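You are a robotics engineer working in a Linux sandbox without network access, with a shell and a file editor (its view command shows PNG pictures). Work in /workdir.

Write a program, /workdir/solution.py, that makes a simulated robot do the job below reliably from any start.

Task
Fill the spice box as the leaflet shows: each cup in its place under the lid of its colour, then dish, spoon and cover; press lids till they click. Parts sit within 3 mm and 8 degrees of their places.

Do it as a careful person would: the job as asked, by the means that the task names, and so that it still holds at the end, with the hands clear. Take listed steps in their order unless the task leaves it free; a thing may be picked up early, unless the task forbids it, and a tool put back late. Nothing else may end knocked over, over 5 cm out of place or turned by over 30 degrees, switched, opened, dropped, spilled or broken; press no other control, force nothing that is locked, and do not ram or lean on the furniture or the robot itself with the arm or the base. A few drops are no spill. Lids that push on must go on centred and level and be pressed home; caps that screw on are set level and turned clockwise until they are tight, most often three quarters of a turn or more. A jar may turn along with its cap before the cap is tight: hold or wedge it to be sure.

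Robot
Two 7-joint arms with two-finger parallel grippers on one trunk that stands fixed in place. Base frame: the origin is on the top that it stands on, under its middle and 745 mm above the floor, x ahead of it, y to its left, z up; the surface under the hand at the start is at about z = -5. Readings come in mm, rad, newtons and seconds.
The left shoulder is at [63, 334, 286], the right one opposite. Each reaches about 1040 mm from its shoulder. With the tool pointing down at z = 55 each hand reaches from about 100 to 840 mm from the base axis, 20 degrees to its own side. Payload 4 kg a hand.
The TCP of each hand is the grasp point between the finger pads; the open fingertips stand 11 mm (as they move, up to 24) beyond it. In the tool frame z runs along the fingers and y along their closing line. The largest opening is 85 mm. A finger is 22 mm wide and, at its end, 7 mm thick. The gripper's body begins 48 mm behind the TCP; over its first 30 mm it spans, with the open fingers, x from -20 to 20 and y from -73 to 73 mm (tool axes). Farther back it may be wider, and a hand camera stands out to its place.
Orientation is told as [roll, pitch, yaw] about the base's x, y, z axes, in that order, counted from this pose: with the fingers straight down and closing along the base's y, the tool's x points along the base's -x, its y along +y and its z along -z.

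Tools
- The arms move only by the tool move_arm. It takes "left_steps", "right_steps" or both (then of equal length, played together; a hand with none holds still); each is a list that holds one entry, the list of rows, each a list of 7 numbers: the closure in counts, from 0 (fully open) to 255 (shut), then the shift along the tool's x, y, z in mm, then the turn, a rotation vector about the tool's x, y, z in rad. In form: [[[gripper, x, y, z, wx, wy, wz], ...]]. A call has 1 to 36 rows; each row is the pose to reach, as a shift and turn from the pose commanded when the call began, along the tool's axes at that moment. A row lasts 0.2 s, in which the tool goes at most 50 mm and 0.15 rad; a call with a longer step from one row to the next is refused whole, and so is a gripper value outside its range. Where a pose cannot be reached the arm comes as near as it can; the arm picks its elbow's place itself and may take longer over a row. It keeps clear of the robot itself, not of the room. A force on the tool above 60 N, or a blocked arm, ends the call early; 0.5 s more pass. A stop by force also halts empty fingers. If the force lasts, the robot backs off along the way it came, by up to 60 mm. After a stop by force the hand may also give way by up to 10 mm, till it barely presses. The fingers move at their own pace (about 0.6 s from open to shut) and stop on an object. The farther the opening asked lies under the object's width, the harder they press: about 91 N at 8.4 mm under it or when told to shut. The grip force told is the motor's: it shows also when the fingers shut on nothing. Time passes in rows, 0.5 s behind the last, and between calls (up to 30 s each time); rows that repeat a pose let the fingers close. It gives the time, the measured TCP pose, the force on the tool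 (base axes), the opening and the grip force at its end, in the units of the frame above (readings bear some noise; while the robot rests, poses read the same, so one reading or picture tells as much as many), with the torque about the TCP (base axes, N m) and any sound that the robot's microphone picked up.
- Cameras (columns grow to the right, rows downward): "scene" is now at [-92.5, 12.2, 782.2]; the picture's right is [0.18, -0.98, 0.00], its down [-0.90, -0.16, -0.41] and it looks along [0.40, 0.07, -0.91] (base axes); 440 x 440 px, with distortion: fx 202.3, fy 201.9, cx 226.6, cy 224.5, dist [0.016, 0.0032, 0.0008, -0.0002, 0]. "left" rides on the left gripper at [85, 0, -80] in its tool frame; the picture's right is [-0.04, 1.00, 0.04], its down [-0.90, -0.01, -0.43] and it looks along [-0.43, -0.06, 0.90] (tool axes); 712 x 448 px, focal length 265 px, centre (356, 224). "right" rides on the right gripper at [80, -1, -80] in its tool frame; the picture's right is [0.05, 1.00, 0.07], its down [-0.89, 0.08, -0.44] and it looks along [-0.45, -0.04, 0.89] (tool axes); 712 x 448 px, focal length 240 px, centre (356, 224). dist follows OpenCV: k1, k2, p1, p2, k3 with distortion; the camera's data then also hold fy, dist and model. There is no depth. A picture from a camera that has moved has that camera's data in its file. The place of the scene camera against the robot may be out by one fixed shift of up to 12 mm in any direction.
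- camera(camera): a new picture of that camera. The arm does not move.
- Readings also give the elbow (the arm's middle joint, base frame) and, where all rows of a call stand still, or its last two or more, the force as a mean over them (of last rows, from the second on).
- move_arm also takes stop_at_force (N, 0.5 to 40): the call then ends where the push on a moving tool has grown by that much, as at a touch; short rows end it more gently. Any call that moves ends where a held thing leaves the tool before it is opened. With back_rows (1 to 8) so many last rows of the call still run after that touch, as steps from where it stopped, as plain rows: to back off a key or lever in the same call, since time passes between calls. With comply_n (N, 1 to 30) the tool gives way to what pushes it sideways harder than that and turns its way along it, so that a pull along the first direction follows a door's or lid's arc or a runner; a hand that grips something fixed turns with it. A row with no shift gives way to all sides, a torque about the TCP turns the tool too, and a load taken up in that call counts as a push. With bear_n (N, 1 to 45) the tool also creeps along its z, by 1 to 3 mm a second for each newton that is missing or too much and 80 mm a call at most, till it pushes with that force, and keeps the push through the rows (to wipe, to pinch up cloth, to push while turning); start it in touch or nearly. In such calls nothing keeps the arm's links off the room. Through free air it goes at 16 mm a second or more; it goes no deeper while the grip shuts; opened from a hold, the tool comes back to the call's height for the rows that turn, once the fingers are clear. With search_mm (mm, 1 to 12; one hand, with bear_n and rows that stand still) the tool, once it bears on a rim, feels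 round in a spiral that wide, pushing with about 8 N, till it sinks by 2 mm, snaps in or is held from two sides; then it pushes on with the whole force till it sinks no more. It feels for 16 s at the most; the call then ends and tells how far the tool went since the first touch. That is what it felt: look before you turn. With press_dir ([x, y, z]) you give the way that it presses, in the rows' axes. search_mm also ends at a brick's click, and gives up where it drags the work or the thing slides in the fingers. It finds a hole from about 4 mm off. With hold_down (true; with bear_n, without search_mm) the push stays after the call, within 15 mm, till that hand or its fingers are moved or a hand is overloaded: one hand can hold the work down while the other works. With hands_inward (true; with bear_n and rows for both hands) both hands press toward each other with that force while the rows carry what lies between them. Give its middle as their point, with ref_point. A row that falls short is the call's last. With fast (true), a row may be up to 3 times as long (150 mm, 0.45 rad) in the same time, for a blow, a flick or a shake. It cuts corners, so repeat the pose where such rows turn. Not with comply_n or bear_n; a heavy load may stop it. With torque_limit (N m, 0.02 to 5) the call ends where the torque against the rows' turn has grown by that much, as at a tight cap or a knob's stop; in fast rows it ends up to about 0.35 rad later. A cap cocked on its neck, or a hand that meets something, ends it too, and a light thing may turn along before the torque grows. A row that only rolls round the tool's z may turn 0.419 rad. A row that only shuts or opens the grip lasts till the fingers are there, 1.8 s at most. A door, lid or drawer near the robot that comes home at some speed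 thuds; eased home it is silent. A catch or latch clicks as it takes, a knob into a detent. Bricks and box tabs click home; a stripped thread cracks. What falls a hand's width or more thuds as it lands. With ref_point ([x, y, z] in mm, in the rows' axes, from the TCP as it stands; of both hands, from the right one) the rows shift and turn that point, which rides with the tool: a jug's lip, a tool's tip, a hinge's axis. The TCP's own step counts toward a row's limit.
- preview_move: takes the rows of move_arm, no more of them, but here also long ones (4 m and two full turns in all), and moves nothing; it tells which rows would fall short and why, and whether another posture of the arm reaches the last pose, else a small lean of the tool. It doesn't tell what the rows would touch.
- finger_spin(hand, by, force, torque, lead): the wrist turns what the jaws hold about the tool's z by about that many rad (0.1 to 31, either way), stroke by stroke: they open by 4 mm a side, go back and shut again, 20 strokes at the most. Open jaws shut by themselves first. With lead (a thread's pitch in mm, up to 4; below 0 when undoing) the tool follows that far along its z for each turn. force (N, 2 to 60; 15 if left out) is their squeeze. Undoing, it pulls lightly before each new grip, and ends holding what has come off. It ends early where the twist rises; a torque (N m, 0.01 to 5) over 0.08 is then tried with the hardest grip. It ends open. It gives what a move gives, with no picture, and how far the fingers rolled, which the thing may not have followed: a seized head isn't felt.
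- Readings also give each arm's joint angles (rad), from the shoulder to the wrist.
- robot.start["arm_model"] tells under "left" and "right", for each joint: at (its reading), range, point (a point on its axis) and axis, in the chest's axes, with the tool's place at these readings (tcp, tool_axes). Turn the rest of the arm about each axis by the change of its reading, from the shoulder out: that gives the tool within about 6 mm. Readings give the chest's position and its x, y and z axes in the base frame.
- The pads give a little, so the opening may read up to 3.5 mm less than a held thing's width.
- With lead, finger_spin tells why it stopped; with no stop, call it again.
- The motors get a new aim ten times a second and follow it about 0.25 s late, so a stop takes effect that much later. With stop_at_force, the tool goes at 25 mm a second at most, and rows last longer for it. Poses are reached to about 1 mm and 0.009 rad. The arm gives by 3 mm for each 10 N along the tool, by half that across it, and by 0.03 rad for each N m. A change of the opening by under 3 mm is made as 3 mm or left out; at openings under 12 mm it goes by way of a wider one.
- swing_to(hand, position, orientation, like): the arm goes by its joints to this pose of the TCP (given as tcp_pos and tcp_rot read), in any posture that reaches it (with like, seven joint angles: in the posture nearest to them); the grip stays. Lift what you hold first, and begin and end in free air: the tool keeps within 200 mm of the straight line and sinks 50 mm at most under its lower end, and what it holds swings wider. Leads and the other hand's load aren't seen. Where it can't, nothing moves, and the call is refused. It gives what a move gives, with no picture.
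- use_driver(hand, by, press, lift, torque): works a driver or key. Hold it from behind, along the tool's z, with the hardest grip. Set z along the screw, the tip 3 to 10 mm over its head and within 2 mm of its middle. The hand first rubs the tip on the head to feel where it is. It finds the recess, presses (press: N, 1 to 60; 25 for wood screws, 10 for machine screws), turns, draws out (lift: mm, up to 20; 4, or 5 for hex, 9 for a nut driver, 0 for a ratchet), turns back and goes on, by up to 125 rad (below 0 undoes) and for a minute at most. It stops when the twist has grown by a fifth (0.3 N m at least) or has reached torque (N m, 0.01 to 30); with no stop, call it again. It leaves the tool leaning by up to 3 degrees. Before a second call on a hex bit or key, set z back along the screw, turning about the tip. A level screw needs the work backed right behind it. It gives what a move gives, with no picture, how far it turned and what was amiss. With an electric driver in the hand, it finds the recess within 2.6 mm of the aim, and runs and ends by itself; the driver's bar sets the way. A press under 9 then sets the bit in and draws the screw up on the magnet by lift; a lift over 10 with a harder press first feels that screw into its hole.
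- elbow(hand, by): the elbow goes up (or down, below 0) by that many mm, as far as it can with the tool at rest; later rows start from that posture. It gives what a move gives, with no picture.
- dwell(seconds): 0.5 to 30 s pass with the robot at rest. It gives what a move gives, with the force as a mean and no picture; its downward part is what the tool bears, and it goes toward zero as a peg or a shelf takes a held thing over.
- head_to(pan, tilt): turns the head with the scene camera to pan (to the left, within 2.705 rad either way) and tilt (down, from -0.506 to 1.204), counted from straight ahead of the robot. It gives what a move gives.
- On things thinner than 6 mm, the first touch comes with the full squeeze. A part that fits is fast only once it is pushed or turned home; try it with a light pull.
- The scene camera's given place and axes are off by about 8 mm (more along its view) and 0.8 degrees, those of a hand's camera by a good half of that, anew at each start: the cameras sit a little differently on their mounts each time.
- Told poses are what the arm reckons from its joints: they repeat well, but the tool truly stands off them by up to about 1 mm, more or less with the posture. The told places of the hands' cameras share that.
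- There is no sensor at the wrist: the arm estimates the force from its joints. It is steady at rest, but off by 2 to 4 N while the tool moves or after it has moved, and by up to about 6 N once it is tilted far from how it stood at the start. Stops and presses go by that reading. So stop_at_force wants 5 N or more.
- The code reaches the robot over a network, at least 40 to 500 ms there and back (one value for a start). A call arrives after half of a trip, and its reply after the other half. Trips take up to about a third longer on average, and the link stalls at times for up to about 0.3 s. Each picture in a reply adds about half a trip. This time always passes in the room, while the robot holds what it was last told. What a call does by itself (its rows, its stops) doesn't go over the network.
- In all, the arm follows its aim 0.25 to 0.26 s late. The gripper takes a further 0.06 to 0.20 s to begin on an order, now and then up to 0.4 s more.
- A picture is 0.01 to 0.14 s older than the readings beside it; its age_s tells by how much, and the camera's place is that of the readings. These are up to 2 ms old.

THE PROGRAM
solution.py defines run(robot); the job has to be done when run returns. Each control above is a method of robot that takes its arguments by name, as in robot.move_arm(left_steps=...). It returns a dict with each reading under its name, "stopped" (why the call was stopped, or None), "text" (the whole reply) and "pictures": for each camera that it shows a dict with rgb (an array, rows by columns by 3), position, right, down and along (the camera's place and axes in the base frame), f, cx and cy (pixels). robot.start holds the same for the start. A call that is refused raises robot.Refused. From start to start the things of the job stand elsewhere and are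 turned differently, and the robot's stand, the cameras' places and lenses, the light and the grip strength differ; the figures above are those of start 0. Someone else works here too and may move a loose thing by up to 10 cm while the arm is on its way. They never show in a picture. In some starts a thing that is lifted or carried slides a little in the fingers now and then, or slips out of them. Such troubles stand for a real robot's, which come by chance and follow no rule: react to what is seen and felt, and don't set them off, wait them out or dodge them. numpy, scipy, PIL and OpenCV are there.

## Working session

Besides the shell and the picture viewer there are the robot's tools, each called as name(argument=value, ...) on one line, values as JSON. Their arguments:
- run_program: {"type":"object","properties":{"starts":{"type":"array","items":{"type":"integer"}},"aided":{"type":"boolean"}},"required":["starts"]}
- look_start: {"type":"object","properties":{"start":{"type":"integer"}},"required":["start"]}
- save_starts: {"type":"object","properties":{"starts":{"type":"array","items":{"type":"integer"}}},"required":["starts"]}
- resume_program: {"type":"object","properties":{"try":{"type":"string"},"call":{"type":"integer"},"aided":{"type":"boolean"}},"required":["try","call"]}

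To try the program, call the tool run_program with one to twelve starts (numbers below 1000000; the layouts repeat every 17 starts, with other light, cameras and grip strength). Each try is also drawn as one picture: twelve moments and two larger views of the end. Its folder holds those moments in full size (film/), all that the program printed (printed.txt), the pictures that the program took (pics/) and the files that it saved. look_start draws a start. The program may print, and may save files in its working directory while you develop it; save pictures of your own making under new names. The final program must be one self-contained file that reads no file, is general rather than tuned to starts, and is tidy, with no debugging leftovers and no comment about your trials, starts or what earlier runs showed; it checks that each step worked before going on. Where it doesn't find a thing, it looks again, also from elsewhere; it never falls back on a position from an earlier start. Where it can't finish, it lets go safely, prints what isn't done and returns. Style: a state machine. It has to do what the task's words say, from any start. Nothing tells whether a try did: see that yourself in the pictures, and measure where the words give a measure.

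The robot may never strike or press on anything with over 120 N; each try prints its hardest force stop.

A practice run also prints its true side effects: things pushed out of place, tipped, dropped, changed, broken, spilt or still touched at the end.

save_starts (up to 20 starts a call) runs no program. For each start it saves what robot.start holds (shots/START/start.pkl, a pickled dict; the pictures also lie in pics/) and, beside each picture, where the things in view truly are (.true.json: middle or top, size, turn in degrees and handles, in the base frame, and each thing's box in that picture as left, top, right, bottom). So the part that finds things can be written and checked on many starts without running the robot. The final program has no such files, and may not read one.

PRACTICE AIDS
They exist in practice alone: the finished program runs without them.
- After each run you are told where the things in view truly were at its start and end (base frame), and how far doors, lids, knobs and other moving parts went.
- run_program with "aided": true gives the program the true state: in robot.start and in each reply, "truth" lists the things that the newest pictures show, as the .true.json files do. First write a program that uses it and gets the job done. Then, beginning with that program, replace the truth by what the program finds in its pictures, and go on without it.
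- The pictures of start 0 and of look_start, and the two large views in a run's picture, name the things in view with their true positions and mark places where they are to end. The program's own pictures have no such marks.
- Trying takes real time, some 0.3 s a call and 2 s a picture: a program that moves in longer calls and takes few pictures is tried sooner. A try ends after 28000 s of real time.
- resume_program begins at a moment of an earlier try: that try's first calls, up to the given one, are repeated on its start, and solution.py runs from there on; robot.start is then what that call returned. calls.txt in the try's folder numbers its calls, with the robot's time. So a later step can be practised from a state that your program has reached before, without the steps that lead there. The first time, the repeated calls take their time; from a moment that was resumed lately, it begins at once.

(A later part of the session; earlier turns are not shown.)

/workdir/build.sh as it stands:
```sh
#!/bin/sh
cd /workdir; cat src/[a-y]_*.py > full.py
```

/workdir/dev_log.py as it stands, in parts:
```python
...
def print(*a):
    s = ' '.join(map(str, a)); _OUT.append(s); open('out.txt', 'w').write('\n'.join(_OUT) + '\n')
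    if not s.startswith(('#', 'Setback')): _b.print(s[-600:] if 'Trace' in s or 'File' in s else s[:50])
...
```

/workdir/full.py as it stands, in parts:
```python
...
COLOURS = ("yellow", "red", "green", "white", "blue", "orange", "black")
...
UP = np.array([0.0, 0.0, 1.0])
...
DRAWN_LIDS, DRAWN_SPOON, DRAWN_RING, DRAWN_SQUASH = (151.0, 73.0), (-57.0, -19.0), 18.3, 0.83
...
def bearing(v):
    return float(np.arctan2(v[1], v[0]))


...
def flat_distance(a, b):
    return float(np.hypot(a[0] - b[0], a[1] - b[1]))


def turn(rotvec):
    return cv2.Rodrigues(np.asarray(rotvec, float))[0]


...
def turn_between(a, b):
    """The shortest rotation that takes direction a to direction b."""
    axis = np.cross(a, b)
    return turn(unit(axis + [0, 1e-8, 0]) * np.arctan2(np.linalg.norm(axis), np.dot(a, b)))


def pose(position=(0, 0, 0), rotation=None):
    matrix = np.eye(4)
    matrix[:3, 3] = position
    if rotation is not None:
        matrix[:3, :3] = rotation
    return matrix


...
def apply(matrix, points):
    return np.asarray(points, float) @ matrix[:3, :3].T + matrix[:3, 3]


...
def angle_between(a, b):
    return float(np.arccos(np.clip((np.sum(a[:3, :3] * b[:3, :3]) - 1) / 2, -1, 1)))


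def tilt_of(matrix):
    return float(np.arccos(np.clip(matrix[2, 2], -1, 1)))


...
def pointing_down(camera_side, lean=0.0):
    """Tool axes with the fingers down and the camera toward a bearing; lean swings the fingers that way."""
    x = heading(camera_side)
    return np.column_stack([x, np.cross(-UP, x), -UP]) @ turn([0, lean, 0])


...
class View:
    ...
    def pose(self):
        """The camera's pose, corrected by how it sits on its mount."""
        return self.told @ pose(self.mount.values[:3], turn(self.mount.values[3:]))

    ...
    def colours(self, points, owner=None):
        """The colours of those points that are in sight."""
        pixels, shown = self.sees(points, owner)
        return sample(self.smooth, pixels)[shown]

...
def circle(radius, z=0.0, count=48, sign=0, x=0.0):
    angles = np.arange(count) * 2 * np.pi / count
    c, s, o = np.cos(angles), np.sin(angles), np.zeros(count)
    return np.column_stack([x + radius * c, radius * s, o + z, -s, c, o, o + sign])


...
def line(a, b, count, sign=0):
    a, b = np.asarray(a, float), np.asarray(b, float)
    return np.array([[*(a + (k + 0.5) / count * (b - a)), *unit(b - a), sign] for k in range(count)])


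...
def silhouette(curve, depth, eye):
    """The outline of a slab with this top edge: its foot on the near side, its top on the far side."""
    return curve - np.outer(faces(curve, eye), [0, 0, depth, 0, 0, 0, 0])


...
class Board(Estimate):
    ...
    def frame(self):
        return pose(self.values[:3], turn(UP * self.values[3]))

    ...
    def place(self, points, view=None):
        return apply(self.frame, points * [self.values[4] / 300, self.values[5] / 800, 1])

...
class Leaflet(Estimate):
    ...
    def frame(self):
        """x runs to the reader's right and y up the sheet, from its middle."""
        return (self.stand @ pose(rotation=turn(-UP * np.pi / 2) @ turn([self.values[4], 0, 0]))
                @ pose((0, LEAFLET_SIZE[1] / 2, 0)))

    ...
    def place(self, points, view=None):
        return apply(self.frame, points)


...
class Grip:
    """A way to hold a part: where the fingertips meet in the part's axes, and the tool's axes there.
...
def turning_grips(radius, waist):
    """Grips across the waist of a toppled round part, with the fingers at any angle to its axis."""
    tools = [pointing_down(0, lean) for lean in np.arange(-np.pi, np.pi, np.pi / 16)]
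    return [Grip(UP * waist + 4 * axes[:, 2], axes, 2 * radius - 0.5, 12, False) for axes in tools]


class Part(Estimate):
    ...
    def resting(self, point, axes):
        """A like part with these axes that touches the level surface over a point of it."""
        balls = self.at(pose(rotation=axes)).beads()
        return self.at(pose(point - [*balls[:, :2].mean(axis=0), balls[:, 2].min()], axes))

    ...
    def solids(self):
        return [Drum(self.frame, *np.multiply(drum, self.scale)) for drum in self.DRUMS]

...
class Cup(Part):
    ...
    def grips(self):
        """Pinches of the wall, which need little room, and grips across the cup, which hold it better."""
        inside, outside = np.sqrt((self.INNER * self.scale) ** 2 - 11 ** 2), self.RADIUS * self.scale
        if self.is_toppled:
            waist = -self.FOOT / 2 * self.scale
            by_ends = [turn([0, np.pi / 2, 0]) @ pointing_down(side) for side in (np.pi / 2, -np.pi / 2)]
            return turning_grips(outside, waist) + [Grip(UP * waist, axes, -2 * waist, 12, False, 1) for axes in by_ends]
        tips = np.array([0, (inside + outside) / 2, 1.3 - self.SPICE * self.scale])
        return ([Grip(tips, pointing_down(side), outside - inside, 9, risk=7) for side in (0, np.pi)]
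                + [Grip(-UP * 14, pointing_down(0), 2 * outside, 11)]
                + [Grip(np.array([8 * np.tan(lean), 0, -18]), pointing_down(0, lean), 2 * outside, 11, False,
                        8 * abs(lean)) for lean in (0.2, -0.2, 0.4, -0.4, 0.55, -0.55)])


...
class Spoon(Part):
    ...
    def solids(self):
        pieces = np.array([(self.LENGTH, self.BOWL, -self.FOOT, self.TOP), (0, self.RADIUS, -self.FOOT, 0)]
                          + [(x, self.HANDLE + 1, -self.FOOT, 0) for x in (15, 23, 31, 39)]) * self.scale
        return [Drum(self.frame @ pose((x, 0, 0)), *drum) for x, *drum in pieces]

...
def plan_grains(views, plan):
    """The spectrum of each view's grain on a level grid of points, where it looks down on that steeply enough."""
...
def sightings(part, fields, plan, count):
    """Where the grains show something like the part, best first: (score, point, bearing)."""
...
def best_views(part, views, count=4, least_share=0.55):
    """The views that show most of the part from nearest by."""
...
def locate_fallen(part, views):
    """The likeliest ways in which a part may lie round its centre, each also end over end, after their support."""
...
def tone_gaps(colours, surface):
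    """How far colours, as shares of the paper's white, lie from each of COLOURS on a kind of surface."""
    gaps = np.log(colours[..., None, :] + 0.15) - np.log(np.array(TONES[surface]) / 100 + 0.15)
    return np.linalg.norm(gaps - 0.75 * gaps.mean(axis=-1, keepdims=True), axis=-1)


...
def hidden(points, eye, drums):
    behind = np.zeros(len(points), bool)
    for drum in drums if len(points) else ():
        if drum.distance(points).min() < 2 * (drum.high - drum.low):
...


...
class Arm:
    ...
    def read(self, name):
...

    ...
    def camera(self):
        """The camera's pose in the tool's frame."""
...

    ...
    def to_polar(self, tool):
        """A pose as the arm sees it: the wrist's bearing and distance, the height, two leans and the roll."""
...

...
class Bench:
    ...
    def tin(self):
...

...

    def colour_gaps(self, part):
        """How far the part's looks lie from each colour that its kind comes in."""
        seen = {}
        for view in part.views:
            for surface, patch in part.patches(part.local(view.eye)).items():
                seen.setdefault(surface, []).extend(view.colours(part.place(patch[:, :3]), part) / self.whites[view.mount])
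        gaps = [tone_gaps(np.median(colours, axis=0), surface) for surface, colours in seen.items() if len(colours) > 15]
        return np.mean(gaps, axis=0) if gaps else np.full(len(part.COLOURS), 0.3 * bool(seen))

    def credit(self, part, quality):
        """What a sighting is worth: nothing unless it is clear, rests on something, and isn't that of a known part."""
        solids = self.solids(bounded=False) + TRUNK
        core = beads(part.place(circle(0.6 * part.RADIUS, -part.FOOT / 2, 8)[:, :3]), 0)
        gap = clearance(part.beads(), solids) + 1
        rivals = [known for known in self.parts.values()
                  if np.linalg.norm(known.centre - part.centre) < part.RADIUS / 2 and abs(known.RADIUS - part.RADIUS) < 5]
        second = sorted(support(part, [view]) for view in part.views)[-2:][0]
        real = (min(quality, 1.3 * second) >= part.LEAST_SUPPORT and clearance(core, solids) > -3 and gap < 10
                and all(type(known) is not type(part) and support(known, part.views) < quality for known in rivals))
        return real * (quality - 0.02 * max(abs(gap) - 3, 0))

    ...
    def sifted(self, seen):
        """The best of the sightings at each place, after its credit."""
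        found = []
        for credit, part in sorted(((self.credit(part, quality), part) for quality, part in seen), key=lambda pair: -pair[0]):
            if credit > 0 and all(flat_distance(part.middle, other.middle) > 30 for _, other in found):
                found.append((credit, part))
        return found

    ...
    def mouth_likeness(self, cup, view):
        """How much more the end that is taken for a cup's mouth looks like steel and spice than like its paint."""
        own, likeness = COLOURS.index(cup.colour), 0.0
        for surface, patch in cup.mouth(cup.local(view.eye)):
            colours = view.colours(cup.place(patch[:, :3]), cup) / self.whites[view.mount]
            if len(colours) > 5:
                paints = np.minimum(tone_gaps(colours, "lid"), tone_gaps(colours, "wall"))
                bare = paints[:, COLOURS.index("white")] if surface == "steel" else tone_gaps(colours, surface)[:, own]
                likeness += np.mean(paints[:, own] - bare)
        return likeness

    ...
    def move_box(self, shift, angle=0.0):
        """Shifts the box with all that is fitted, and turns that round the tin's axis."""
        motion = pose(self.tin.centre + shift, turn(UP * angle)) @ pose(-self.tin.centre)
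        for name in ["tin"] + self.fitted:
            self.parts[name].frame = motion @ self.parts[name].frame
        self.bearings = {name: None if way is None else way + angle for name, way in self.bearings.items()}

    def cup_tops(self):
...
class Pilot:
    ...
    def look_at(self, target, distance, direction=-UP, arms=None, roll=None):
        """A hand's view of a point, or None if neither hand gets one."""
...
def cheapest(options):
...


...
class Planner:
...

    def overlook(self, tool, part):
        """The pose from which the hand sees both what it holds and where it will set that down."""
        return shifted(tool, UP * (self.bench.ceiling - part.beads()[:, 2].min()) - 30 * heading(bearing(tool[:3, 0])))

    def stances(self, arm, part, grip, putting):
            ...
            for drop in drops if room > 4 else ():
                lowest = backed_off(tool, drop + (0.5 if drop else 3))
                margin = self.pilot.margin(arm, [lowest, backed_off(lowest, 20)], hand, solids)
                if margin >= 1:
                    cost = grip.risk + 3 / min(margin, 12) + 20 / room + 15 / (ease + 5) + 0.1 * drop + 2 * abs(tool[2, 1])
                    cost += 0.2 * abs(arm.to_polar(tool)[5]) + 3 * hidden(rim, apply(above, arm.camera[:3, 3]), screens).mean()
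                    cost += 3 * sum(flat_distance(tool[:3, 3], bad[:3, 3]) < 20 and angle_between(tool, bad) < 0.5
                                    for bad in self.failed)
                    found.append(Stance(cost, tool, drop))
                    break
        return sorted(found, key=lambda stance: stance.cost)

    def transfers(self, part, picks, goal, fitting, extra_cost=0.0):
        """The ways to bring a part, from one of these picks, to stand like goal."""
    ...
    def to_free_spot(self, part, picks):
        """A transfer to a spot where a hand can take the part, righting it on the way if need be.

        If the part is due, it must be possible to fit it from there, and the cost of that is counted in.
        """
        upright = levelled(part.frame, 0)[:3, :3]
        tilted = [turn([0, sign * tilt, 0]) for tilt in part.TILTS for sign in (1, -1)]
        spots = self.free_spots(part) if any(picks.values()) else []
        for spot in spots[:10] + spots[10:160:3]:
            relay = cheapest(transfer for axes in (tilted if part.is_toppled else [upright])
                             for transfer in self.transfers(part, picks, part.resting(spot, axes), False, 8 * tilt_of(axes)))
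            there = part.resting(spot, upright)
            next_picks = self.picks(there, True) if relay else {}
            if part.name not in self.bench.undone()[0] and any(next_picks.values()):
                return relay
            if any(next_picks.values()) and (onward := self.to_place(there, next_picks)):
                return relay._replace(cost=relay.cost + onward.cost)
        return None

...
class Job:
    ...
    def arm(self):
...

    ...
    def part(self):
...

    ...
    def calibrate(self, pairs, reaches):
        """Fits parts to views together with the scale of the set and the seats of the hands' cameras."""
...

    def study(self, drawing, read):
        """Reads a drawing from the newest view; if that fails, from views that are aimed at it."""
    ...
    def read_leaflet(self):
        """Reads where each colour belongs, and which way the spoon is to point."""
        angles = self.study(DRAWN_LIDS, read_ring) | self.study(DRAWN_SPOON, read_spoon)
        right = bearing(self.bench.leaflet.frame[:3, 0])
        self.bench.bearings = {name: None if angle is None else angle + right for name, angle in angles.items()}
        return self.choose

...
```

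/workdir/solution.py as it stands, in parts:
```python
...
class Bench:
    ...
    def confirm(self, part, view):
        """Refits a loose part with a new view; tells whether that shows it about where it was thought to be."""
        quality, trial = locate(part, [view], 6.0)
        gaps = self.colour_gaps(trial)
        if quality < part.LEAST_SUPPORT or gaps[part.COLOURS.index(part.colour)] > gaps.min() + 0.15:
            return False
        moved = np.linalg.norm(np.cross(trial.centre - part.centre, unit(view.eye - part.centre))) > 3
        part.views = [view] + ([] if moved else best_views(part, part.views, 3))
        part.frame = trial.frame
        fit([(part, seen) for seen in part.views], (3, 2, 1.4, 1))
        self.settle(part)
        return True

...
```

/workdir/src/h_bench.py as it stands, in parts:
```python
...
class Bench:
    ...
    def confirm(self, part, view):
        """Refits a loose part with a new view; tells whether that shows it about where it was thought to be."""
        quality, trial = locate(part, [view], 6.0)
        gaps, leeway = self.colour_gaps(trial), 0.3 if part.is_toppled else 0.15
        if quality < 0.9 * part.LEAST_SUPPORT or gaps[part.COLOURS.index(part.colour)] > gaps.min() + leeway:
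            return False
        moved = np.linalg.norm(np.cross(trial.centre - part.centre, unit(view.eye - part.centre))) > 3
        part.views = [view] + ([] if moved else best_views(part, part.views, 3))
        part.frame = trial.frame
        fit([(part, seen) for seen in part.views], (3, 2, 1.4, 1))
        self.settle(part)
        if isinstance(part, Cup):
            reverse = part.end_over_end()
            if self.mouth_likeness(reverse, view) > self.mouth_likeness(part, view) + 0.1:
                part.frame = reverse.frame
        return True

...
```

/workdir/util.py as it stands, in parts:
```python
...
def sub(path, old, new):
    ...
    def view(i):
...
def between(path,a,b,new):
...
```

```bash
cd /workdir && python - <<'E'
from util import *
sub('src/h_bench.py','quality < 0.9 * part.LEAST_SUPPORT or','quality < part.LEAST_SUPPORT or')
E
sh build.sh; python rt.py 024_start12 1292 approach; python rt.py 024_start12 1294 approach; grep -n "black lid" runs/024_start12/out.txt | tail -22 | cut -c1-150; cat src/f_body.py src/g_arm.py
```

```text
from [  0.5 290.1 329.9   0.    0.    0. ] to [ -2.6 458.7  76.7   0.7   0.9   2.3] ends 58.83080661821123 10.837913598103832 twist 0.199
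  margin -7.4 3 11 Rod -13 [-55.   0. 108.] bead [-62.7  25.3 101.8   0.5]
  margin -1.7 2 10 Rod -13 [-55.   0. 108.] bead [-62.7  25.3  88.6   0.5]
  margin 10.8 0 9 Rod -13 [-55.   0. 108.] bead [-69.   30.7  77.7   0.5]
  margin -61.3 18 26 Rod -11 [-85.   0. 450.] bead [-71.3 -17.3 463.6  54. ]
  margin -65.0 19 26 Rod -12 [  0.   0. 130.] bead [-44.   10.8 288.5  48. ]
  margin -60.6 19 26 Rod -11 [-85.   0. 450.] bead [-111.8   10.3  526.4   54. ]
  margin -70.2 18 26 Rod -12 [  0.   0. 130.] bead [-63.    4.6 409.8  54. ]
  margin -73.5 19 26 Rod -12 [  0.   0. 130.] bead [-61.6  -1.1 370.9  48. ]
  margin -52.3 22 31 Rod -11 [-85.   0. 450.] bead [-67.3  24.2 489.2  54. ]
route None
dwell 
move_arm 
from [ -0.9 290.8 326.6   0.    0.    0. ] to [  2.3 584.4  76.7  -0.8   0.8  -2.1] ends 76.4285924013179 6.817720698005054 twist 0.454
  margin 7.9 0 11 Rod -13 [-55.   0. 108.] bead [-85.4  33.  107.4   3. ]
  margin -85.8 30 36 Rod -11 [-85.   0. 450.] bead [-83.3  -7.9 515.5  66. ]
  margin -78.7 31 37 Rod -11 [-85.   0. 450.] bead [-84.2 -16.1 526.   66. ]
  margin -98.3 25 35 Rod -6 [ 60.1 329.9 285.8] bead [ 49.8 308.7 403.5  54. ]
  margin -70.3 34 40 Rod -11 [-85.   0. 450.] bead [-99.6  -9.8 519.2  54. ]
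  margin -74.6 33 39 Rod -11 [-85.   0. 450.] bead [-99.5  -1.9 521.1  54. ]
  margin -69.6 36 43 Rod -11 [-85.   0. 450.] bead [-90.   14.4 517.6  54. ]
route None
dwell 
move_arm 
53:Setback the fingers met something on their way to the black lid
311:Setback in choose: no hand can get at the black lid
316:Setback in choose: no hand can get at the black lid
320:#1217 2789s choose black lid right risk 0.0 w 47.9 drop 0 cost 22.7 RELAY
322:Setback in approach: the black lid lies a little differently
325:Setback in choose: no hand can get at the black lid
330:Setback in choose: no hand can get at the black lid
335:Setback in choose: no hand can get at the black lid
340:Setback in choose: no hand can get at the black lid
345:Setback in choose: no hand can get at the black lid
350:Setback in choose: no hand can get at the black lid
355:Setback in choose: no hand can get at the black lid
360:Setback in choose: no hand can get at the black lid
365:Setback in choose: no hand can get at the black lid
369:#1287 2941s choose black lid left risk 0.0 w 47.9 drop 0 cost 22.0 RELAY
371:Setback in approach: the left arm finds no way to the black lid
373:#1292 2958s choose black lid left risk 0.0 w 47.9 drop 0 cost 22.9 RELAY
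375:Setback in approach: the left arm finds no way to the black lid
377:#1294 2963s choose black lid right risk 0.0 w 47.9 drop 0 cost 23.7 RELAY
379:Setback in approach: the right arm finds no way to the black lid
382:Not fitted: black lid, dish, spoon, cover.


# ---------------------------------------------------------------- solids, to keep clear of things

class Rod:
    def __init__(self, a, b, radius):
        self.a, self.b, self.radius = np.asarray(a, float), np.asarray(b, float), radius

    def distance(self, points):
        axis = self.b - self.a
        share = np.clip((points - self.a) @ axis / (axis @ axis), 0, 1)
        return np.linalg.norm(points - self.a - share[..., None] * axis, axis=-1) - self.radius

    def beads(self):
        count = int(np.linalg.norm(self.b - self.a) / self.radius * 1.5) + 2
        return beads(np.linspace(self.a, self.b, count), self.radius)


class Drum:
    """A cylinder round a frame's z between two heights; with an inner radius, a tube."""

    def __init__(self, frame, radius, low, high, inner=None):
        self.frame, self.to_local, self.radius, self.low, self.high = frame, inverse(frame), radius, low, high
        self.inner = -radius if inner is None else inner

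    def distance(self, points):
        local = apply(self.to_local, points)
        r, z = np.hypot(local[..., 0], local[..., 1]), local[..., 2]
        return np.maximum(np.maximum(r - self.radius, self.inner - r), np.maximum(z - self.high, self.low - z))

    def hides(self, points, eye):
        """Which lines of sight pass through it on their way up to the eye."""
        points, eye = apply(self.to_local, points), apply(self.to_local, eye)
        rise = np.maximum(eye[2] - points[:, 2:], 1)
        first, last = ((points + np.clip((z - points[:, 2:]) / rise, 0, 1) * (eye - points))[:, :2]
                       for z in (self.low, self.high))
        way = last - first
        share = np.clip(-np.sum(first * way, axis=1) / (np.sum(way * way, axis=1) + 1e-9), 0, 1)
        return ((points[:, 2] < self.high - 2) & (np.hypot(*(first + share[:, None] * way).T) < self.radius + 1.5)
                & ((np.hypot(*last.T) > self.inner - 1.5) | (np.hypot(*first.T) > self.radius)))

    def beads(self):
        rims = [circle(self.radius, z, int(self.radius / 2) + 8)[:, :3] for z in (self.low, self.high)]
        return beads(apply(self.frame, np.concatenate(rims)), 1)


class Box:
    def __init__(self, frame, low, high):
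        self.to_local, self.low, self.high = inverse(frame), np.array(low), np.array(high)

    def distance(self, points):
        local = apply(self.to_local, points)
        return np.maximum(local - self.high, self.low - local).max(axis=-1)


def beads(points, radius):
    """Balls as rows of x, y, z and radius."""
    return np.column_stack([points, np.full(len(points), float(radius))])


def carried(matrix, balls):
    return np.column_stack([apply(matrix, balls[:, :3]), balls[:, 3]])


def hidden(points, eye, drums):
    behind = np.zeros(len(points), bool)
    for drum in drums if len(points) else ():
        if drum.distance(points).min() < 2 * (drum.high - drum.low):
            behind |= drum.hides(points, eye)
    return behind


def clearance(balls, solids):
    return min((float((solid.distance(balls[:, :3]) - balls[:, 3]).min()) for solid in solids), default=1e3)


TRUNK = [Rod((0, 0, -20), (0, 0, 15), 55), Rod((0, 0, 0), (0, 0, 110), 32), Rod((-55, 0, 108), (50, 0, 108), 34),
         Rod((0, 0, 130), (-85, 0, 450), 28), Rod((-85, 0, 450), (-105, 0, 720), 30)]


def tip_reach(opening):
    """How far the fingertips stand beyond the TCP."""
    return float(np.sqrt(57.5 ** 2 - (opening / 2 - 5.7) ** 2) - 33.6)


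def skin(faces, spacing):
    """Points on the sides of the solid that lies between two like end faces."""
    points = []
    for face in np.linspace(*faces, int(np.linalg.norm(faces[1][0] - faces[0][0]) / spacing) + 2):
        for a, b in zip(face, np.roll(face, 1, axis=0)):
            points.append(np.linspace(a, b, int(np.linalg.norm(b - a) / spacing) + 1, endpoint=False))
    return np.concatenate(points)


def prism(outline_yz, half_x, spacing=14):
    return skin(np.array([[(x, y, z) for y, z in outline_yz] for x in (-half_x, half_x)], float), spacing)


def block(xs, half_y, zs):
    outline = [(-half_y, zs[0]), (half_y, zs[0]), (half_y, zs[1]), (-half_y, zs[1])]
    return prism(outline, (xs[1] - xs[0]) / 2, 25) + [np.mean(xs), 0, 0]


def hand_pieces(opening, lens):
    """The hand in the tool's frame as convex pieces, each with the margin that it is to keep."""
    y, z = opening / 2, tip_reach(opening)
    finger = [
        (prism([(y, z), (y + PAD_THICK, z), (y + PAD_THICK, z - 38), (y, z - 38)], 11, 6), 0.5),
        (prism([(y + 4, z - 6), (y + 12, z - 6), (y + 12, z - 38), (y + 4, z - 38)], 7.5, 9), 0.5),
        (prism([(y + 1, z - 37), (y + 13, z - 37), (y + 26, z - 42), (y + 32, z - 52), (y + 1, z - 52)], 13.5), 1),
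        (prism([(y + 19, z - 52), (y + 30, z - 47), (62 + y / 8, -66 - y / 2), (58 + y / 8, -74 - y / 2), (30, -88)],
               14, 20), 3),
        (prism([(y + 1, z - 56), (y + 13, z - 56), (20, -80), (7, -80)], 19, 25), 3),
    ]
    body = [prism([(-14, -50), (14, -50), (40, -80), (40, -98), (-40, -98), (-40, -80)], 18, 25),
            skin(np.array([circle(38, z, 12)[:, :3] for z in (-92, -200)]), 25), block((-22, 16), 18, (-34, 2)) + lens,
            block((38, 86), 48, (-175, -130)), block((-54, -30), 22, (-118, -80))]
    return finger + [(points * [1, -1, 1], margin) for points, margin in finger] + [(points, 8) for points in body]


# ---------------------------------------------------------------- the robot

class Setback(Exception):
    """A step did not work; the job can go on from a fresh look."""


def paced(pose_at, step):
    """Poses along a way (pose_at takes 0 to 1), one a row, with a gentle start and end."""
    probes = [pose_at(t) for t in np.linspace(0, 1, 9)]
    count = max(1, int(np.ceil(8 * max(
        max(np.linalg.norm(b[:3, 3] - a[:3, 3]) / step, angle_between(a, b) / ROW_TURN)
        for a, b in zip(probes, probes[1:])))))
    return [pose_at(t) for t in np.append((np.arange(count) + 0.5) / count, 1.0)]


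def straight(a, b, step=ROW_STEP):
    rotvec = turn_of(a[:3, :3].T @ b[:3, :3])
    return paced(lambda t: pose(a[:3, 3] + t * (b[:3, 3] - a[:3, 3]), a[:3, :3] @ turn(t * rotvec)), step)


def through(corners, step=ROW_STEP):
    return [tool for a, b in zip(corners, corners[1:]) for tool in straight(a, b, step)]


class Arm:
    """One arm: where it can go, what it reads, and its plain moves."""

    def __init__(self, rig, side):
        self.rig, self.side = rig, side
        model = rig.readings["arm_model"][side]
        joints = np.array(model["point"] + [model["tcp"]]) + rig.readings["chest position"]
        self.shoulder = np.append(joints[0, :2], joints[1, 2])
        self.upper, self.fore, self.hand = np.linalg.norm(np.diff(joints[1::2], axis=0), axis=1)
        self.base = [Rod(self.shoulder * [1, 1, 0], self.shoulder, 50), Rod(self.shoulder - UP * 20, self.shoulder, 68)]
        self.senses = np.sign([model["axis"][0][2], -np.dot(model["axis"][6], self.pose[:3, 2])])
        self.aim = self.pose
        self.opening = FULL_OPENING
        self.mount = Estimate(np.zeros(6), [4, 4, 8, 0.006, 0.006, 0.006])
        self.told_camera = inverse(self.pose) @ View(rig.readings["pictures"][side], self.mount).told
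        self.home = self.pose
        self.load = np.zeros((0, 4))

    def read(self, name):
        return self.rig.readings[f"{self.side}_{name}"]

    @property
    def pose(self):
        return pose(self.read("tcp_pos"), Rotation.from_euler("xyz", self.read("tcp_rot")).as_matrix() @ TOOL_AT_ZERO)

    @property
    def camera(self):
        """The camera's pose in the tool's frame."""
        return self.told_camera @ pose(self.mount.values[:3], turn(self.mount.values[3:]))

    @property
    def winding(self):
        """How far the last joint has rolled the hand, counted like the roll of to_polar."""
        return self.read("joint angles")[6] * self.senses[1]

    @property
    def twist(self):
        """How far the first and the third joint have crept round against each other."""
        return abs(self.read("joint angles")[2])

    def folded(self, azimuth):
        """A pose in which the upper arm stands about upright."""
        return self.from_polar([azimuth, 290, HOME_HEIGHT, 0, 0, 0])

    def wrist(self, tool):
        return tool[:3, 3] - self.hand * tool[:3, 2]

    def elbow(self, tool):
        span = self.wrist(tool) - self.shoulder
        length, way = np.linalg.norm(span), unit(span)
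        along = (self.upper ** 2 - self.fore ** 2 + length ** 2) / (2 * length)
        return self.shoulder + along * way + np.sqrt(max(self.upper ** 2 - along ** 2, 0)) * unit(UP - way * way[2])

    def slack(self, tool):
        """How far a pose lies inside the arm's reach, in about mm."""
        wrist = self.wrist(tool)
        length = np.linalg.norm(wrist - self.shoulder)
        fore, outward = unit(wrist - self.elbow(tool)), heading(bearing(wrist - self.shoulder))
        bend = np.arccos(np.clip(fore @ tool[:3, 2], -1, 1))
        droop = (outward * fore[2] - UP * (fore @ outward)) @ tool[:3, 2]
        return min(length - 256, self.upper + self.fore - 10 - length, flat_distance(wrist, self.shoulder) - 170,
                   200 * (1.93 - bend), 200 * (droop - 0.1))

    def ease(self, tool):
        """The slack, with that of the first and the last joint; below 0 the pose is not to be used."""
        azimuth, *_, roll = self.to_polar(tool)
        return min(self.slack(tool), 200 * (2.7 - abs(roll)), 200 * (2.8 - abs(azimuth)))

    def to_polar(self, tool):
        """A pose as the arm sees it: the wrist's bearing and distance, the height, two leans and the roll."""
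        span = self.wrist(tool) - self.shoulder
        local = turn(-UP * bearing(span)) @ tool[:3, :3]
        lean = turn_between(-UP, local[:, 2])
        return np.array([bearing(span), np.hypot(*span[:2]), tool[2, 3], *turn_of(lean)[:2],
                         bearing(lean.T @ local[:, 0])])

    def from_polar(self, polar):
        azimuth, radius, height, lean_x, lean_y, roll = polar
        axes = turn(UP * azimuth) @ turn([lean_x, lean_y, 0]) @ pointing_down(roll)
        place = self.shoulder + radius * heading(azimuth) + self.hand * axes[:, 2]
        return pose([place[0], place[1], height], axes)

    def links(self, tool, elbow):
        wrist = self.wrist(tool)
        return [Rod(self.shoulder, elbow, 66), Rod(elbow, wrist, 54), Rod(wrist, apply(tool, [0, 0, -140]), 48)]

    def rods(self, tool=None):
        """The whole arm as rods: as it stands, or as it would at a pose."""
        tool, elbow = (self.pose, self.read("elbow")) if tool is None else (tool, self.elbow(tool))
        hand = [((0, 42, -90), (0, 42, 0), 32), ((0, -42, -90), (0, -42, 0), 32), ((62, 0, -150), (75, 0, -105), 45)]
        return self.base + self.links(tool, elbow) + [Rod(apply(tool, a), apply(tool, b), r) for a, b, r in hand]

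    def hand_beads(self, opening):
        return np.concatenate([beads(*piece) for piece in hand_pieces(opening, self.camera[:3, 3])])

    def rows(self, path):
        """The poses as rows for move_arm, with turns that run on past half a circle."""
        closure = int(round(255 * (1 - np.clip(self.opening / FULL_OPENING, 0, 1))))
        rows, last = [], np.zeros(3)
        for tool in path:
            step = inverse(self.aim) @ tool
            short = turn_of(step[:3, :3])
            last = min((short, short - 2 * np.pi * unit(short)), key=lambda rotvec: np.linalg.norm(rotvec - last))
            rows.append([closure, *step[:3, 3].tolist(), *last.tolist()])
        return rows

    def can_follow(self, path):
        """Whether the robot itself finds the way within its reach."""
        picked = [path[i] for i in np.unique(np.linspace(0, len(path) - 1, MOST_ROWS).round().astype(int))]
        try:
            reply = self.rig.robot.preview_move(**{f"{self.side}_steps": [self.rows(picked)]})
        except self.rig.robot.Refused:
            return False
        return not any("fall short" in key for key in reply)

    def follow(self, path, **options):
        """Moves through the poses, one a row, and tells whether the hand got to the end."""
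        while path:
            rows = list(itertools.takewhile(lambda row: np.linalg.norm(row[4:]) < 2.0, self.rows(path[:MOST_ROWS])))
            reply = self.rig.call("move_arm", **{f"{self.side}_steps": [rows]}, **options)
            self.aim, path = path[len(rows) - 1], path[len(rows):]
            if reply["stopped"] or any("out of reach" in key for key in reply):
                self.trim()
                return False
        return True

    def go(self, goal, step=ROW_STEP, **options):
        return self.follow(straight(self.aim, goal, step), **options)

    def trim(self):
        """Takes the measured pose for the commanded one, so that the next move makes up the difference."""
        measured = self.pose
        self.aim = measured if angle_between(measured, self.aim) > 0.015 else pose(measured[:3, 3], self.aim[:3, :3])

    def set_opening(self, opening):
        self.opening = opening
        self.follow([self.aim] * 2)
        return self.read("width")

    def straighten(self):
        """In a folded pose: raises the elbow and takes the twist out of the joints, while the hand stays."""
        if np.linalg.norm(self.read("elbow") - self.elbow(self.pose)) > 30:
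            self.rig.call("elbow", hand=self.side, by=100.0)
        if self.twist > 0.5:
            like = [float(self.to_polar(self.aim)[0] * self.senses[0]), 0.0, 0.0, 1.8, 0.0, 1.3, 0.0]
            angles = Rotation.from_matrix(self.aim[:3, :3] @ TOOL_AT_ZERO).as_euler("xyz").tolist()
            with contextlib.suppress(self.rig.robot.Refused):
                self.rig.call("swing_to", hand=self.side, position=self.aim[:3, 3].tolist(), orientation=angles,
                              like=like)
            self.trim()

    def look(self, picture=None):
        view = View(picture or self.rig.picture(self.side), self.mount, self.pose)
        for points, _ in hand_pieces(self.read("width"), self.camera[:3, 3])[:-3]:
            view.hide_solid(apply(view.tool, points))
        view.hide_rods(TRUNK + self.rods()[:3] + self.rig.other(self).rods())
        return view


class Rig:
    """The robot with its newest readings."""

    def __init__(self, robot):
        self.robot, self.readings = robot, robot.start
        self.arms = [Arm(self, side) for side in HANDS]
        self.head_mount = Estimate(np.zeros(6), [10, 10, 15, 0.015, 0.015, 0.015])
        self.sounds = ""

    def call(self, control, **arguments):
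        self.readings = getattr(self.robot, control)(**arguments)
        self.sounds += str(self.readings.get("heard") or "")
        return self.readings

    def heard_click(self):
        return "snap" in self.sounds or "click" in self.sounds

    def other(self, arm):
        return self.arms[1 - self.arms.index(arm)]

    def picture(self, camera):
        return self.robot.camera(camera=camera)["pictures"][camera]

    def look(self, picture=None):
        view = View(picture or self.picture("scene"), self.head_mount)
        view.hide_rods(TRUNK[:-1] + self.arms[0].rods() + self.arms[1].rods())
        return view
```

```bash
cd /workdir && cat dev_log.py sm.sh; awk 'length>120 {print FILENAME": "FNR": "$0}' src/*.py; python - <<'E'
import re,ast
s=open('full.py').read(); t=ast.parse(s)
names=set()
for n in ast.walk(t):
    if isinstance(n,(ast.FunctionDef,ast.ClassDef)): names.add(n.name)
    if isinstance(n,ast.Name) and isinstance(n.ctx,ast.Store): names.add(n.id)
    if isinstance(n,ast.Attribute) and isinstance(n.ctx,ast.Store): names.add(n.attr)
print([n for n in names if len(re.findall(r'\b'+n+r'\b',s))<2])
E
python -m pyflakes full.py 2>&1 | head
```

```text
import pickle as _pk, time as _time, traceback as _tb
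class _Logged:
    def __init__(s, robot):
        s._r = robot; s.start = robot.start; s.Refused = robot.Refused; s.log = [('start', {}, s._slim(robot.start))]; s.truth = {}; s._t(robot.start)
    def _slim(s, r):
        r = dict(r)
        if r.get('pictures'): r['pictures'] = {c: {**p, 'rgb': cv2.imencode('.png', p['rgb'])[1]} for c, p in r['pictures'].items()}
        return r
    def _t(s, r):
        for t in r.get('truth') or []: s.truth[t['name']] = t
    def __getattr__(s, n):
        f = getattr(s._r, n)
        def g(**kw):
            try: r = f(**kw)
            except s.Refused as e:
                s.log.append((n, kw, {'refused': str(e)})); print('REFUSED', n, str(e)[:200]); raise
            s.log.append((n, kw, s._slim(r))); s._t(r); return r
        return g
_run = run
def run(robot):
    global ROBOT
    ROBOT = r = _Logged(robot)
    try: _run(r)
    except Exception: print(_tb.format_exc()[-1500:])
    finally: _pk.dump(r.log, open('log.pkl', 'wb')); _pk.dump(_SN, open('snap.pkl', 'wb'))
np.set_printoptions(suppress=True, precision=1, linewidth=200)
def _true(part):
    for n, t in ROBOT.truth.items():
        w = n.split()
        if (w[0] + ' ' + w[-1] if w[-1] in ('cup', 'lid') else w[-1]) == part.name: return t
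def _err(part):
    t = _true(part)
    return t and ((part.place([29.5, 0, 1.2]) if type(part) is Spoon else part.place([0, 0, (part.TOP - part.FOOT) / 2])) - t['centre'], round(np.degrees(tilt_of(part.frame))), t['tilt'])
def _fmt(e): return '' if not e else f'err{e[0]} tilt {e[1]}/{e[2]}'
def _wrap(name):
    f = getattr(Job, name)
    def g(self):
        n0 = len(ROBOT.log) - 1
        _snap(self, name, n0)
        try: return f(self)
        finally:
            try:
                t = self.transfer; x = ''
                if name == 'choose' and t: x = f'{t.part.name} {t.arm.side} risk {t.grip.risk:.1f} w {t.grip.width:.1f} drop {t.drop} cost {t.cost:.1f} {"" if t.fitting else "RELAY"}'
                if name in ('approach', 'inspect'): x = _fmt(_err(t.part)) + f' sup {support(t.part, t.part.views[:1]):.2f}'
                if name == 'inspect': x += f' off {t.part.centre - self.bench.place_of(t.part)[:3, 3]}'
                if name == 'grasp': x = f'width {t.arm.read("width")} f {t.arm.read("finger_force")}'
                if name == 'sight' and self.hold: x = f'hold {self.hold.values * [1, 1, 57]} q {_Q[0]:.2f} held {_fmt(_err(t.part.at(t.arm.pose @ self.hold.frame)))} tin {_fmt(_err(self.bench.tin))}'
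                if name in ('measure_cups', 'nudge'): x = ' '.join(p.colour[:3] + str(self.bench.cup_error(p)[:2]) for p in self.bench.cup_tops())
                if name in ('set_down', 'press'): x = f'dz {t.arm.pose[:3, 3] - self.seat[:3, 3]} F {t.arm.read("ft_force")} {self.rig.sounds}'
                if name in ('survey', 'search'): x = f's {self.bench.tin.scale:.3f} n {len(self.bench.parts)}'
                if name not in ('carry', 'release', 'line_up'): print(f'#{n0} {self.rig.readings["time_s"]:.0f}s {name} {x}')
            except Exception as e: print('dbg', name, repr(e))
    g.__name__ = name; setattr(Job, name, g)
for _n in 'survey search search_widely rethink lay_down search_box sight measure_cups nudge choose approach grasp carry line_up set_down press release inspect recover'.split(): _wrap(_n)
import builtins as _b
_OUT = []
def print(*a):
    s = ' '.join(map(str, a)); _OUT.append(s); open('out.txt', 'w').write('\n'.join(_OUT) + '\n')
    if not s.startswith(('#', 'Setback')): _b.print(s[-600:] if 'Trace' in s or 'File' in s else s[:50])
_Q = [0]; _fh = fit_hold
def fit_hold(h, v):
    _Q[0] = _fh(h, v); return _Q[0]
_SN = []
def _snap(j, name, n):
    b, A, t = j.bench, j.rig.arms, j.transfer
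    if b and b.leaflet: _SN.append(copy.deepcopy(dict(n=n, name=name, board=b.board.values, leaflet=b.leaflet.values, size=b.size.values, whites=[b.whites[a.mount] for a in A], bearings=b.bearings,
        parts={k: (type(p).__name__, p.colour, p.frame) for k, p in b.parts.items()}, last=b.last_seen, fitted=b.fitted, arms=[(a.mount.values, a.home, a.aim, a.opening, a.load) for a in A], failed=j.planner.failed,
        transfer=t and (type(t.part).__name__, t.part.colour, t.part.frame, A.index(t.arm), t.grip.__dict__, *t[3:]), hold=j.hold and j.hold.values)))
_mc = Job.measure_cups
def _mc2(self):
    r = _mc(self); b = self.bench; t0 = _true(b.tin)
    if t0: print('# true_off', ' '.join(str(round(float(np.linalg.norm((np.array(_true(p)['centre']) - t0['centre'] - b.slot(p.colour) + b.tin.centre)[:2])), 1)) for p in b.cup_tops() if _true(p)))
    return r
_mc2.__name__ = 'measure_cups'; Job.measure_cups = _mc2
for d in runs/$1_start*; do echo "== ${d#runs/} relays $(grep -c RELAY $d/out.txt) nudges $(grep -c 's nudge' $d/out.txt) $(grep "^# true_off" $d/out.txt | tail -1) max $(grep 's measure_cups' $d/out.txt | tail -1 | python3 -c "
import sys,re,math
print(max([round(math.hypot(*map(float,m.split())),1) for m in re.findall(r'\[(.*?)\]',sys.stdin.read())] or [-1]))")"; grep -E "Setback|Trace|Error|REFUSED|dbg" $d/out.txt | sed 's/Setback in //; s/was stopped on its way: stopped in row//; s/; the commanded.*//' | cut -c1-120 | uniq -c | head -${2:-7}; done
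src/d_shapes.py: 40:     flanks = [line(top[i, :3], foot[i, :3], int(top[i, 2] - foot[i, 2]) // 4) for i in np.flatnonzero(near != np.roll(near, 1))]
src/d_shapes.py: 253:         return [circle(self.RADIUS - 0.4, -2, 120), silhouette(circle(self.KNOB - 0.5, self.TOP, 30, -1), self.TOP, eye)]
src/d_shapes.py: 294:             return turning_grips(outside, waist) + [Grip(UP * waist, axes, -2 * waist, 12, False, 1) for axes in by_ends]
src/d_shapes.py: 342:                                line((start, -edge, 0), (end, -edge, 0), 12), line((end, edge, 0), (start, edge, 0), 12)])
src/e_find.py: 56:     shifts = np.array(list(itertools.product(np.arange(-15, 16, 1.0), np.arange(-15, 16, 1.5), np.arange(-26, 27, 2.0))))
src/h_bench.py: 43:         return bounds * bounded + room + [solid for name, part in self.parts.items() if name not in skip for solid in part.solids()]
src/h_bench.py: 103:                 seen.setdefault(surface, []).extend(view.colours(part.place(patch[:, :3]), part) / self.whites[view.mount])
src/h_bench.py: 104:         gaps = [tone_gaps(np.median(colours, axis=0), surface) for surface, colours in seen.items() if len(colours) > 15]
src/h_bench.py: 113:                   if np.linalg.norm(known.centre - part.centre) < part.RADIUS / 2 and abs(known.RADIUS - part.RADIUS) < 5]
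src/h_bench.py: 122:         hints = [kind(self.size, point, yaw) for _, point, yaw in sightings(kind(self.size), plan_grains(views, plan), plan, 60)
src/h_bench.py: 135:         return [seen for hint in hints if (shown := best_views(hint, views, 3, 0.4)) for seen in locate_fallen(hint, shown)]
src/h_bench.py: 140:         for credit, part in sorted(((self.credit(part, quality), part) for quality, part in seen), key=lambda pair: -pair[0]):
src/h_bench.py: 231:         self.bearings = {name: None if way is None else way + np.mean(turns or 0) for name, way in self.bearings.items()}
src/j_plan.py: 20:     return pose(part.centre, turn_between(frame[:3, 2], part.frame[:3, 2]) @ frame[:3, :3]) if part.ROUND else part.frame
src/j_plan.py: 57:                     cost = grip.risk + 3 / min(margin, 12) + 20 / room + 15 / (ease + 5) + 0.1 * drop + 2 * abs(tool[2, 1])
src/j_plan.py: 58:                     cost += 0.2 * abs(arm.to_polar(tool)[5]) + 3 * hidden(rim, apply(above, arm.camera[:3, 3]), screens).mean()
src/j_plan.py: 75:         """Points of the board or the top before it, well clear of all else; those on the part's way to the tin first."""
src/j_plan.py: 87:         return sorted(spots, key=lambda spot: flat_distance(spot, part.centre) + flat_distance(spot, self.bench.tin.centre))
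src/j_plan.py: 106:                              for transfer in self.transfers(part, picks, part.resting(spot, axes), False, 8 * tilt_of(axes)))
src/k_job.py: 85:         self.calibrate([(part, view) for part in bench.parts.values() for view in best_views(part, views, 6)], (2, 1.4, 1, 1))
src/k_job.py: 97:                 self.views += filter(None, [self.pilot.look_at(leaflet.place((*drawing, 0)), distance, -leaflet.frame[:3, 2])])
[]
python3.13: No module named pyflakes
```

```bash
cd /workdir && python - <<'E'
from util import *
D,Ef,H,J,K='src/d_shapes.py','src/e_find.py','src/h_bench.py','src/j_plan.py','src/k_job.py'
sub(D,'''// 4) for i in np.flatnonzero(near != np.roll(near, 1))]''','''// 4)
              for i in np.flatnonzero(near != np.roll(near, 1))]''')
sub(D,'''        return [circle(self.RADIUS - 0.4, -2, 120), silhouette(circle(self.KNOB - 0.5, self.TOP, 30, -1), self.TOP, eye)]''','''        knob = circle(self.KNOB - 0.5, self.TOP, 30, -1)
        return [circle(self.RADIUS - 0.4, -2, 120), silhouette(knob, self.TOP, eye)]''')
sub(D,'''            by_ends = [turn([0, np.pi / 2, 0]) @ pointing_down(side) for side in (np.pi / 2, -np.pi / 2)]
            return turning_grips(outside, waist) + [Grip(UP * waist, axes, -2 * waist, 12, False, 1) for axes in by_ends]''','''            by_ends = [Grip(UP * waist, turn([0, np.pi / 2, 0]) @ pointing_down(side), -2 * waist, 12, False, 1)
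                       for side in (np.pi / 2, -np.pi / 2)]
            return turning_grips(outside, waist) + by_ends''')
sub(D,'''(end, -edge, 0), 12), line((end, edge, 0)''','''(end, -edge, 0), 12),
                               line((end, edge, 0)''')
sub(Ef,'''np.array(list(itertools.product(np.arange(-15, 16, 1.0), np.arange(-15, 16, 1.5), np.arange(-26, 27, 2.0))))''','''np.mgrid[-15:16:1.0, -15:16:1.5, -26:27:2.0].reshape(3, -1).T''')
sub(H,'''        return bounds * bounded + room + [solid for name, part in self.parts.items() if name not in skip for solid in part.solids()]''','''        parts = [solid for name, part in self.parts.items() if name not in skip for solid in part.solids()]
        return bounds * bounded + room + parts''')
sub(H,'''                seen.setdefault(surface, []).extend(view.colours(part.place(patch[:, :3]), part) / self.whites[view.mount])
        gaps = [tone_gaps(np.median(colours, axis=0), surface) for surface, colours in seen.items() if len(colours) > 15]''','''                seen.setdefault(surface, []).extend(self.tones(part, patch, view))
        gaps = [tone_gaps(np.median(tones, axis=0), surface) for surface, tones in seen.items() if len(tones) > 15]''')
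sub(H,'''    def colour_gaps(self, part):''','''    def tones(self, part, patch, view):
        """The colours that a view shows on a patch of a part, as shares of the paper's white."""
        return view.colours(part.place(patch[:, :3]), part) / self.whites[view.mount]

    def colour_gaps(self, part):''')
sub(H,'''            colours = view.colours(cup.place(patch[:, :3]), cup) / self.whites[view.mount]
            if len(colours) > 5:
                paints = np.minimum(tone_gaps(colours, "lid"), tone_gaps(colours, "wall"))
                bare = paints[:, COLOURS.index("white")] if surface == "steel" else tone_gaps(colours, surface)[:, own]''','''            tones = self.tones(cup, patch, view)
            if len(tones) > 5:
                paints = np.minimum(tone_gaps(tones, "lid"), tone_gaps(tones, "wall"))
                bare = paints[:, COLOURS.index("white")] if surface == "steel" else tone_gaps(tones, surface)[:, own]''')
sub(H,'''        rivals = [known for known in self.parts.values()
                  if np.linalg.norm(known.centre - part.centre) < part.RADIUS / 2 and abs(known.RADIUS - part.RADIUS) < 5]''','''        rivals = [known for known in self.parts.values() if abs(known.RADIUS - part.RADIUS) < 5
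                  and np.linalg.norm(known.centre - part.centre) < part.RADIUS / 2]''')
sub(H,'''        hints = [kind(self.size, point, yaw) for _, point, yaw in sightings(kind(self.size), plan_grains(views, plan), plan, 60)
''','''        hints = [kind(self.size, point, yaw)
                 for _, point, yaw in sightings(kind(self.size), plan_grains(views, plan), plan, 60)
''')
sub(H,'''0.4)) for seen in locate_fallen(hint, shown)]''','''0.4))
                for seen in locate_fallen(hint, shown)]''')
sub(H,'''        found = []
        for credit, part in sorted(((self.credit(part, quality), part) for quality, part in seen), key=lambda pair: -pair[0]):''','''        found, credited = [], [(self.credit(part, quality), part) for quality, part in seen]
        for credit, part in sorted(credited, key=lambda pair: -pair[0]):''')
sub(H,'''        self.bearings = {name: None if way is None else way + np.mean(turns or 0) for name, way in self.bearings.items()}''','''        self.turn_places(np.mean(turns or 0))''')
sub(H,'''        self.bearings = {name: None if way is None else way + angle for name, way in self.bearings.items()}
''','''        self.turn_places(angle)

    def turn_places(self, angle):
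        self.bearings = {name: None if way is None else way + angle for name, way in self.bearings.items()}
''')
sub(K,'''        angles = self.study(DRAWN_LIDS, read_ring) | self.study(DRAWN_SPOON, read_spoon)
        right = bearing(self.bench.leaflet.frame[:3, 0])
        self.bench.bearings = {name: None if angle is None else angle + right for name, angle in angles.items()}
''','''        self.bench.bearings = self.study(DRAWN_LIDS, read_ring) | self.study(DRAWN_SPOON, read_spoon)
        self.bench.turn_places(bearing(self.bench.leaflet.frame[:3, 0]))
''')
sub(J,'''    return pose(part.centre, turn_between(frame[:3, 2], part.frame[:3, 2]) @ frame[:3, :3]) if part.ROUND else part.frame''','''    axes = turn_between(frame[:3, 2], part.frame[:3, 2]) @ frame[:3, :3]
    return pose(part.centre, axes) if part.ROUND else part.frame''')
between(J,'                    cost = grip.risk + 3 / min','                    found.append(Stance','''                    cost = (grip.risk + 3 / min(margin, 12) + 20 / room + 15 / (ease + 5) + 0.1 * drop
                            + 2 * abs(tool[2, 1]) + 0.2 * abs(arm.to_polar(tool)[5]) + 3 * self.failures_at(tool)
                            + 3 * hidden(rim, apply(above, arm.camera[:3, 3]), screens).mean())
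''')
sub(J,'''    def overlook(self''','''    def failures_at(self, tool):
        return sum(flat_distance(tool[:3, 3], bad[:3, 3]) < 20 and angle_between(tool, bad) < 0.5
                   for bad in self.failed)

    def overlook(self''')
sub(J,'''Points of the board or the top before it, well clear of all else; those on the part's way to the tin first.''','''Points of the board or the top before it, clear of all else; those on the part's way to the tin first.''')
sub(J,'''        return sorted(spots, key=lambda spot: flat_distance(spot, part.centre) + flat_distance(spot, self.bench.tin.centre))''','''        return sorted(spots, key=lambda spot: sum(flat_distance(spot, end.centre) for end in (part, self.bench.tin)))''')
sub(J,'''        tilted = [turn([0, sign * tilt, 0]) for tilt in part.TILTS for sign in (1, -1)]
''','''        leaning = [turn([0, sign * tilt, 0]) for tilt in part.TILTS for sign in (1, -1)]
''')
sub(J,'''            relay = cheapest(transfer for axes in (tilted if part.is_toppled else [upright])
                             for transfer in self.transfers(part, picks, part.resting(spot, axes), False, 8 * tilt_of(axes)))''','''            goals = [part.resting(spot, axes) for axes in (leaning if part.is_toppled else [upright])]
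            relay = cheapest(transfer for goal in goals
                             for transfer in self.transfers(part, picks, goal, False, 8 * tilt_of(goal.frame)))''')
sub(K,'''        self.calibrate([(part, view) for part in bench.parts.values() for view in best_views(part, views, 6)], (2, 1.4, 1, 1))''','''        self.calibrate([(part, view) for part in bench.parts.values() for view in best_views(part, views, 6)],
                       (2, 1.4, 1, 1))''')
sub(K,'''                self.views += filter(None, [self.pilot.look_at(leaflet.place((*drawing, 0)), distance, -leaflet.frame[:3, 2])])''','''                aimed = self.pilot.look_at(leaflet.place((*drawing, 0)), distance, -leaflet.frame[:3, 2])
                self.views += filter(None, [aimed])''')
E
sh build.sh && awk 'length>120 {print FNR": "$0}' full.py; cat full.py dev_log.py > solution.py && python -c "import solution"
```

```text
(no output)
```

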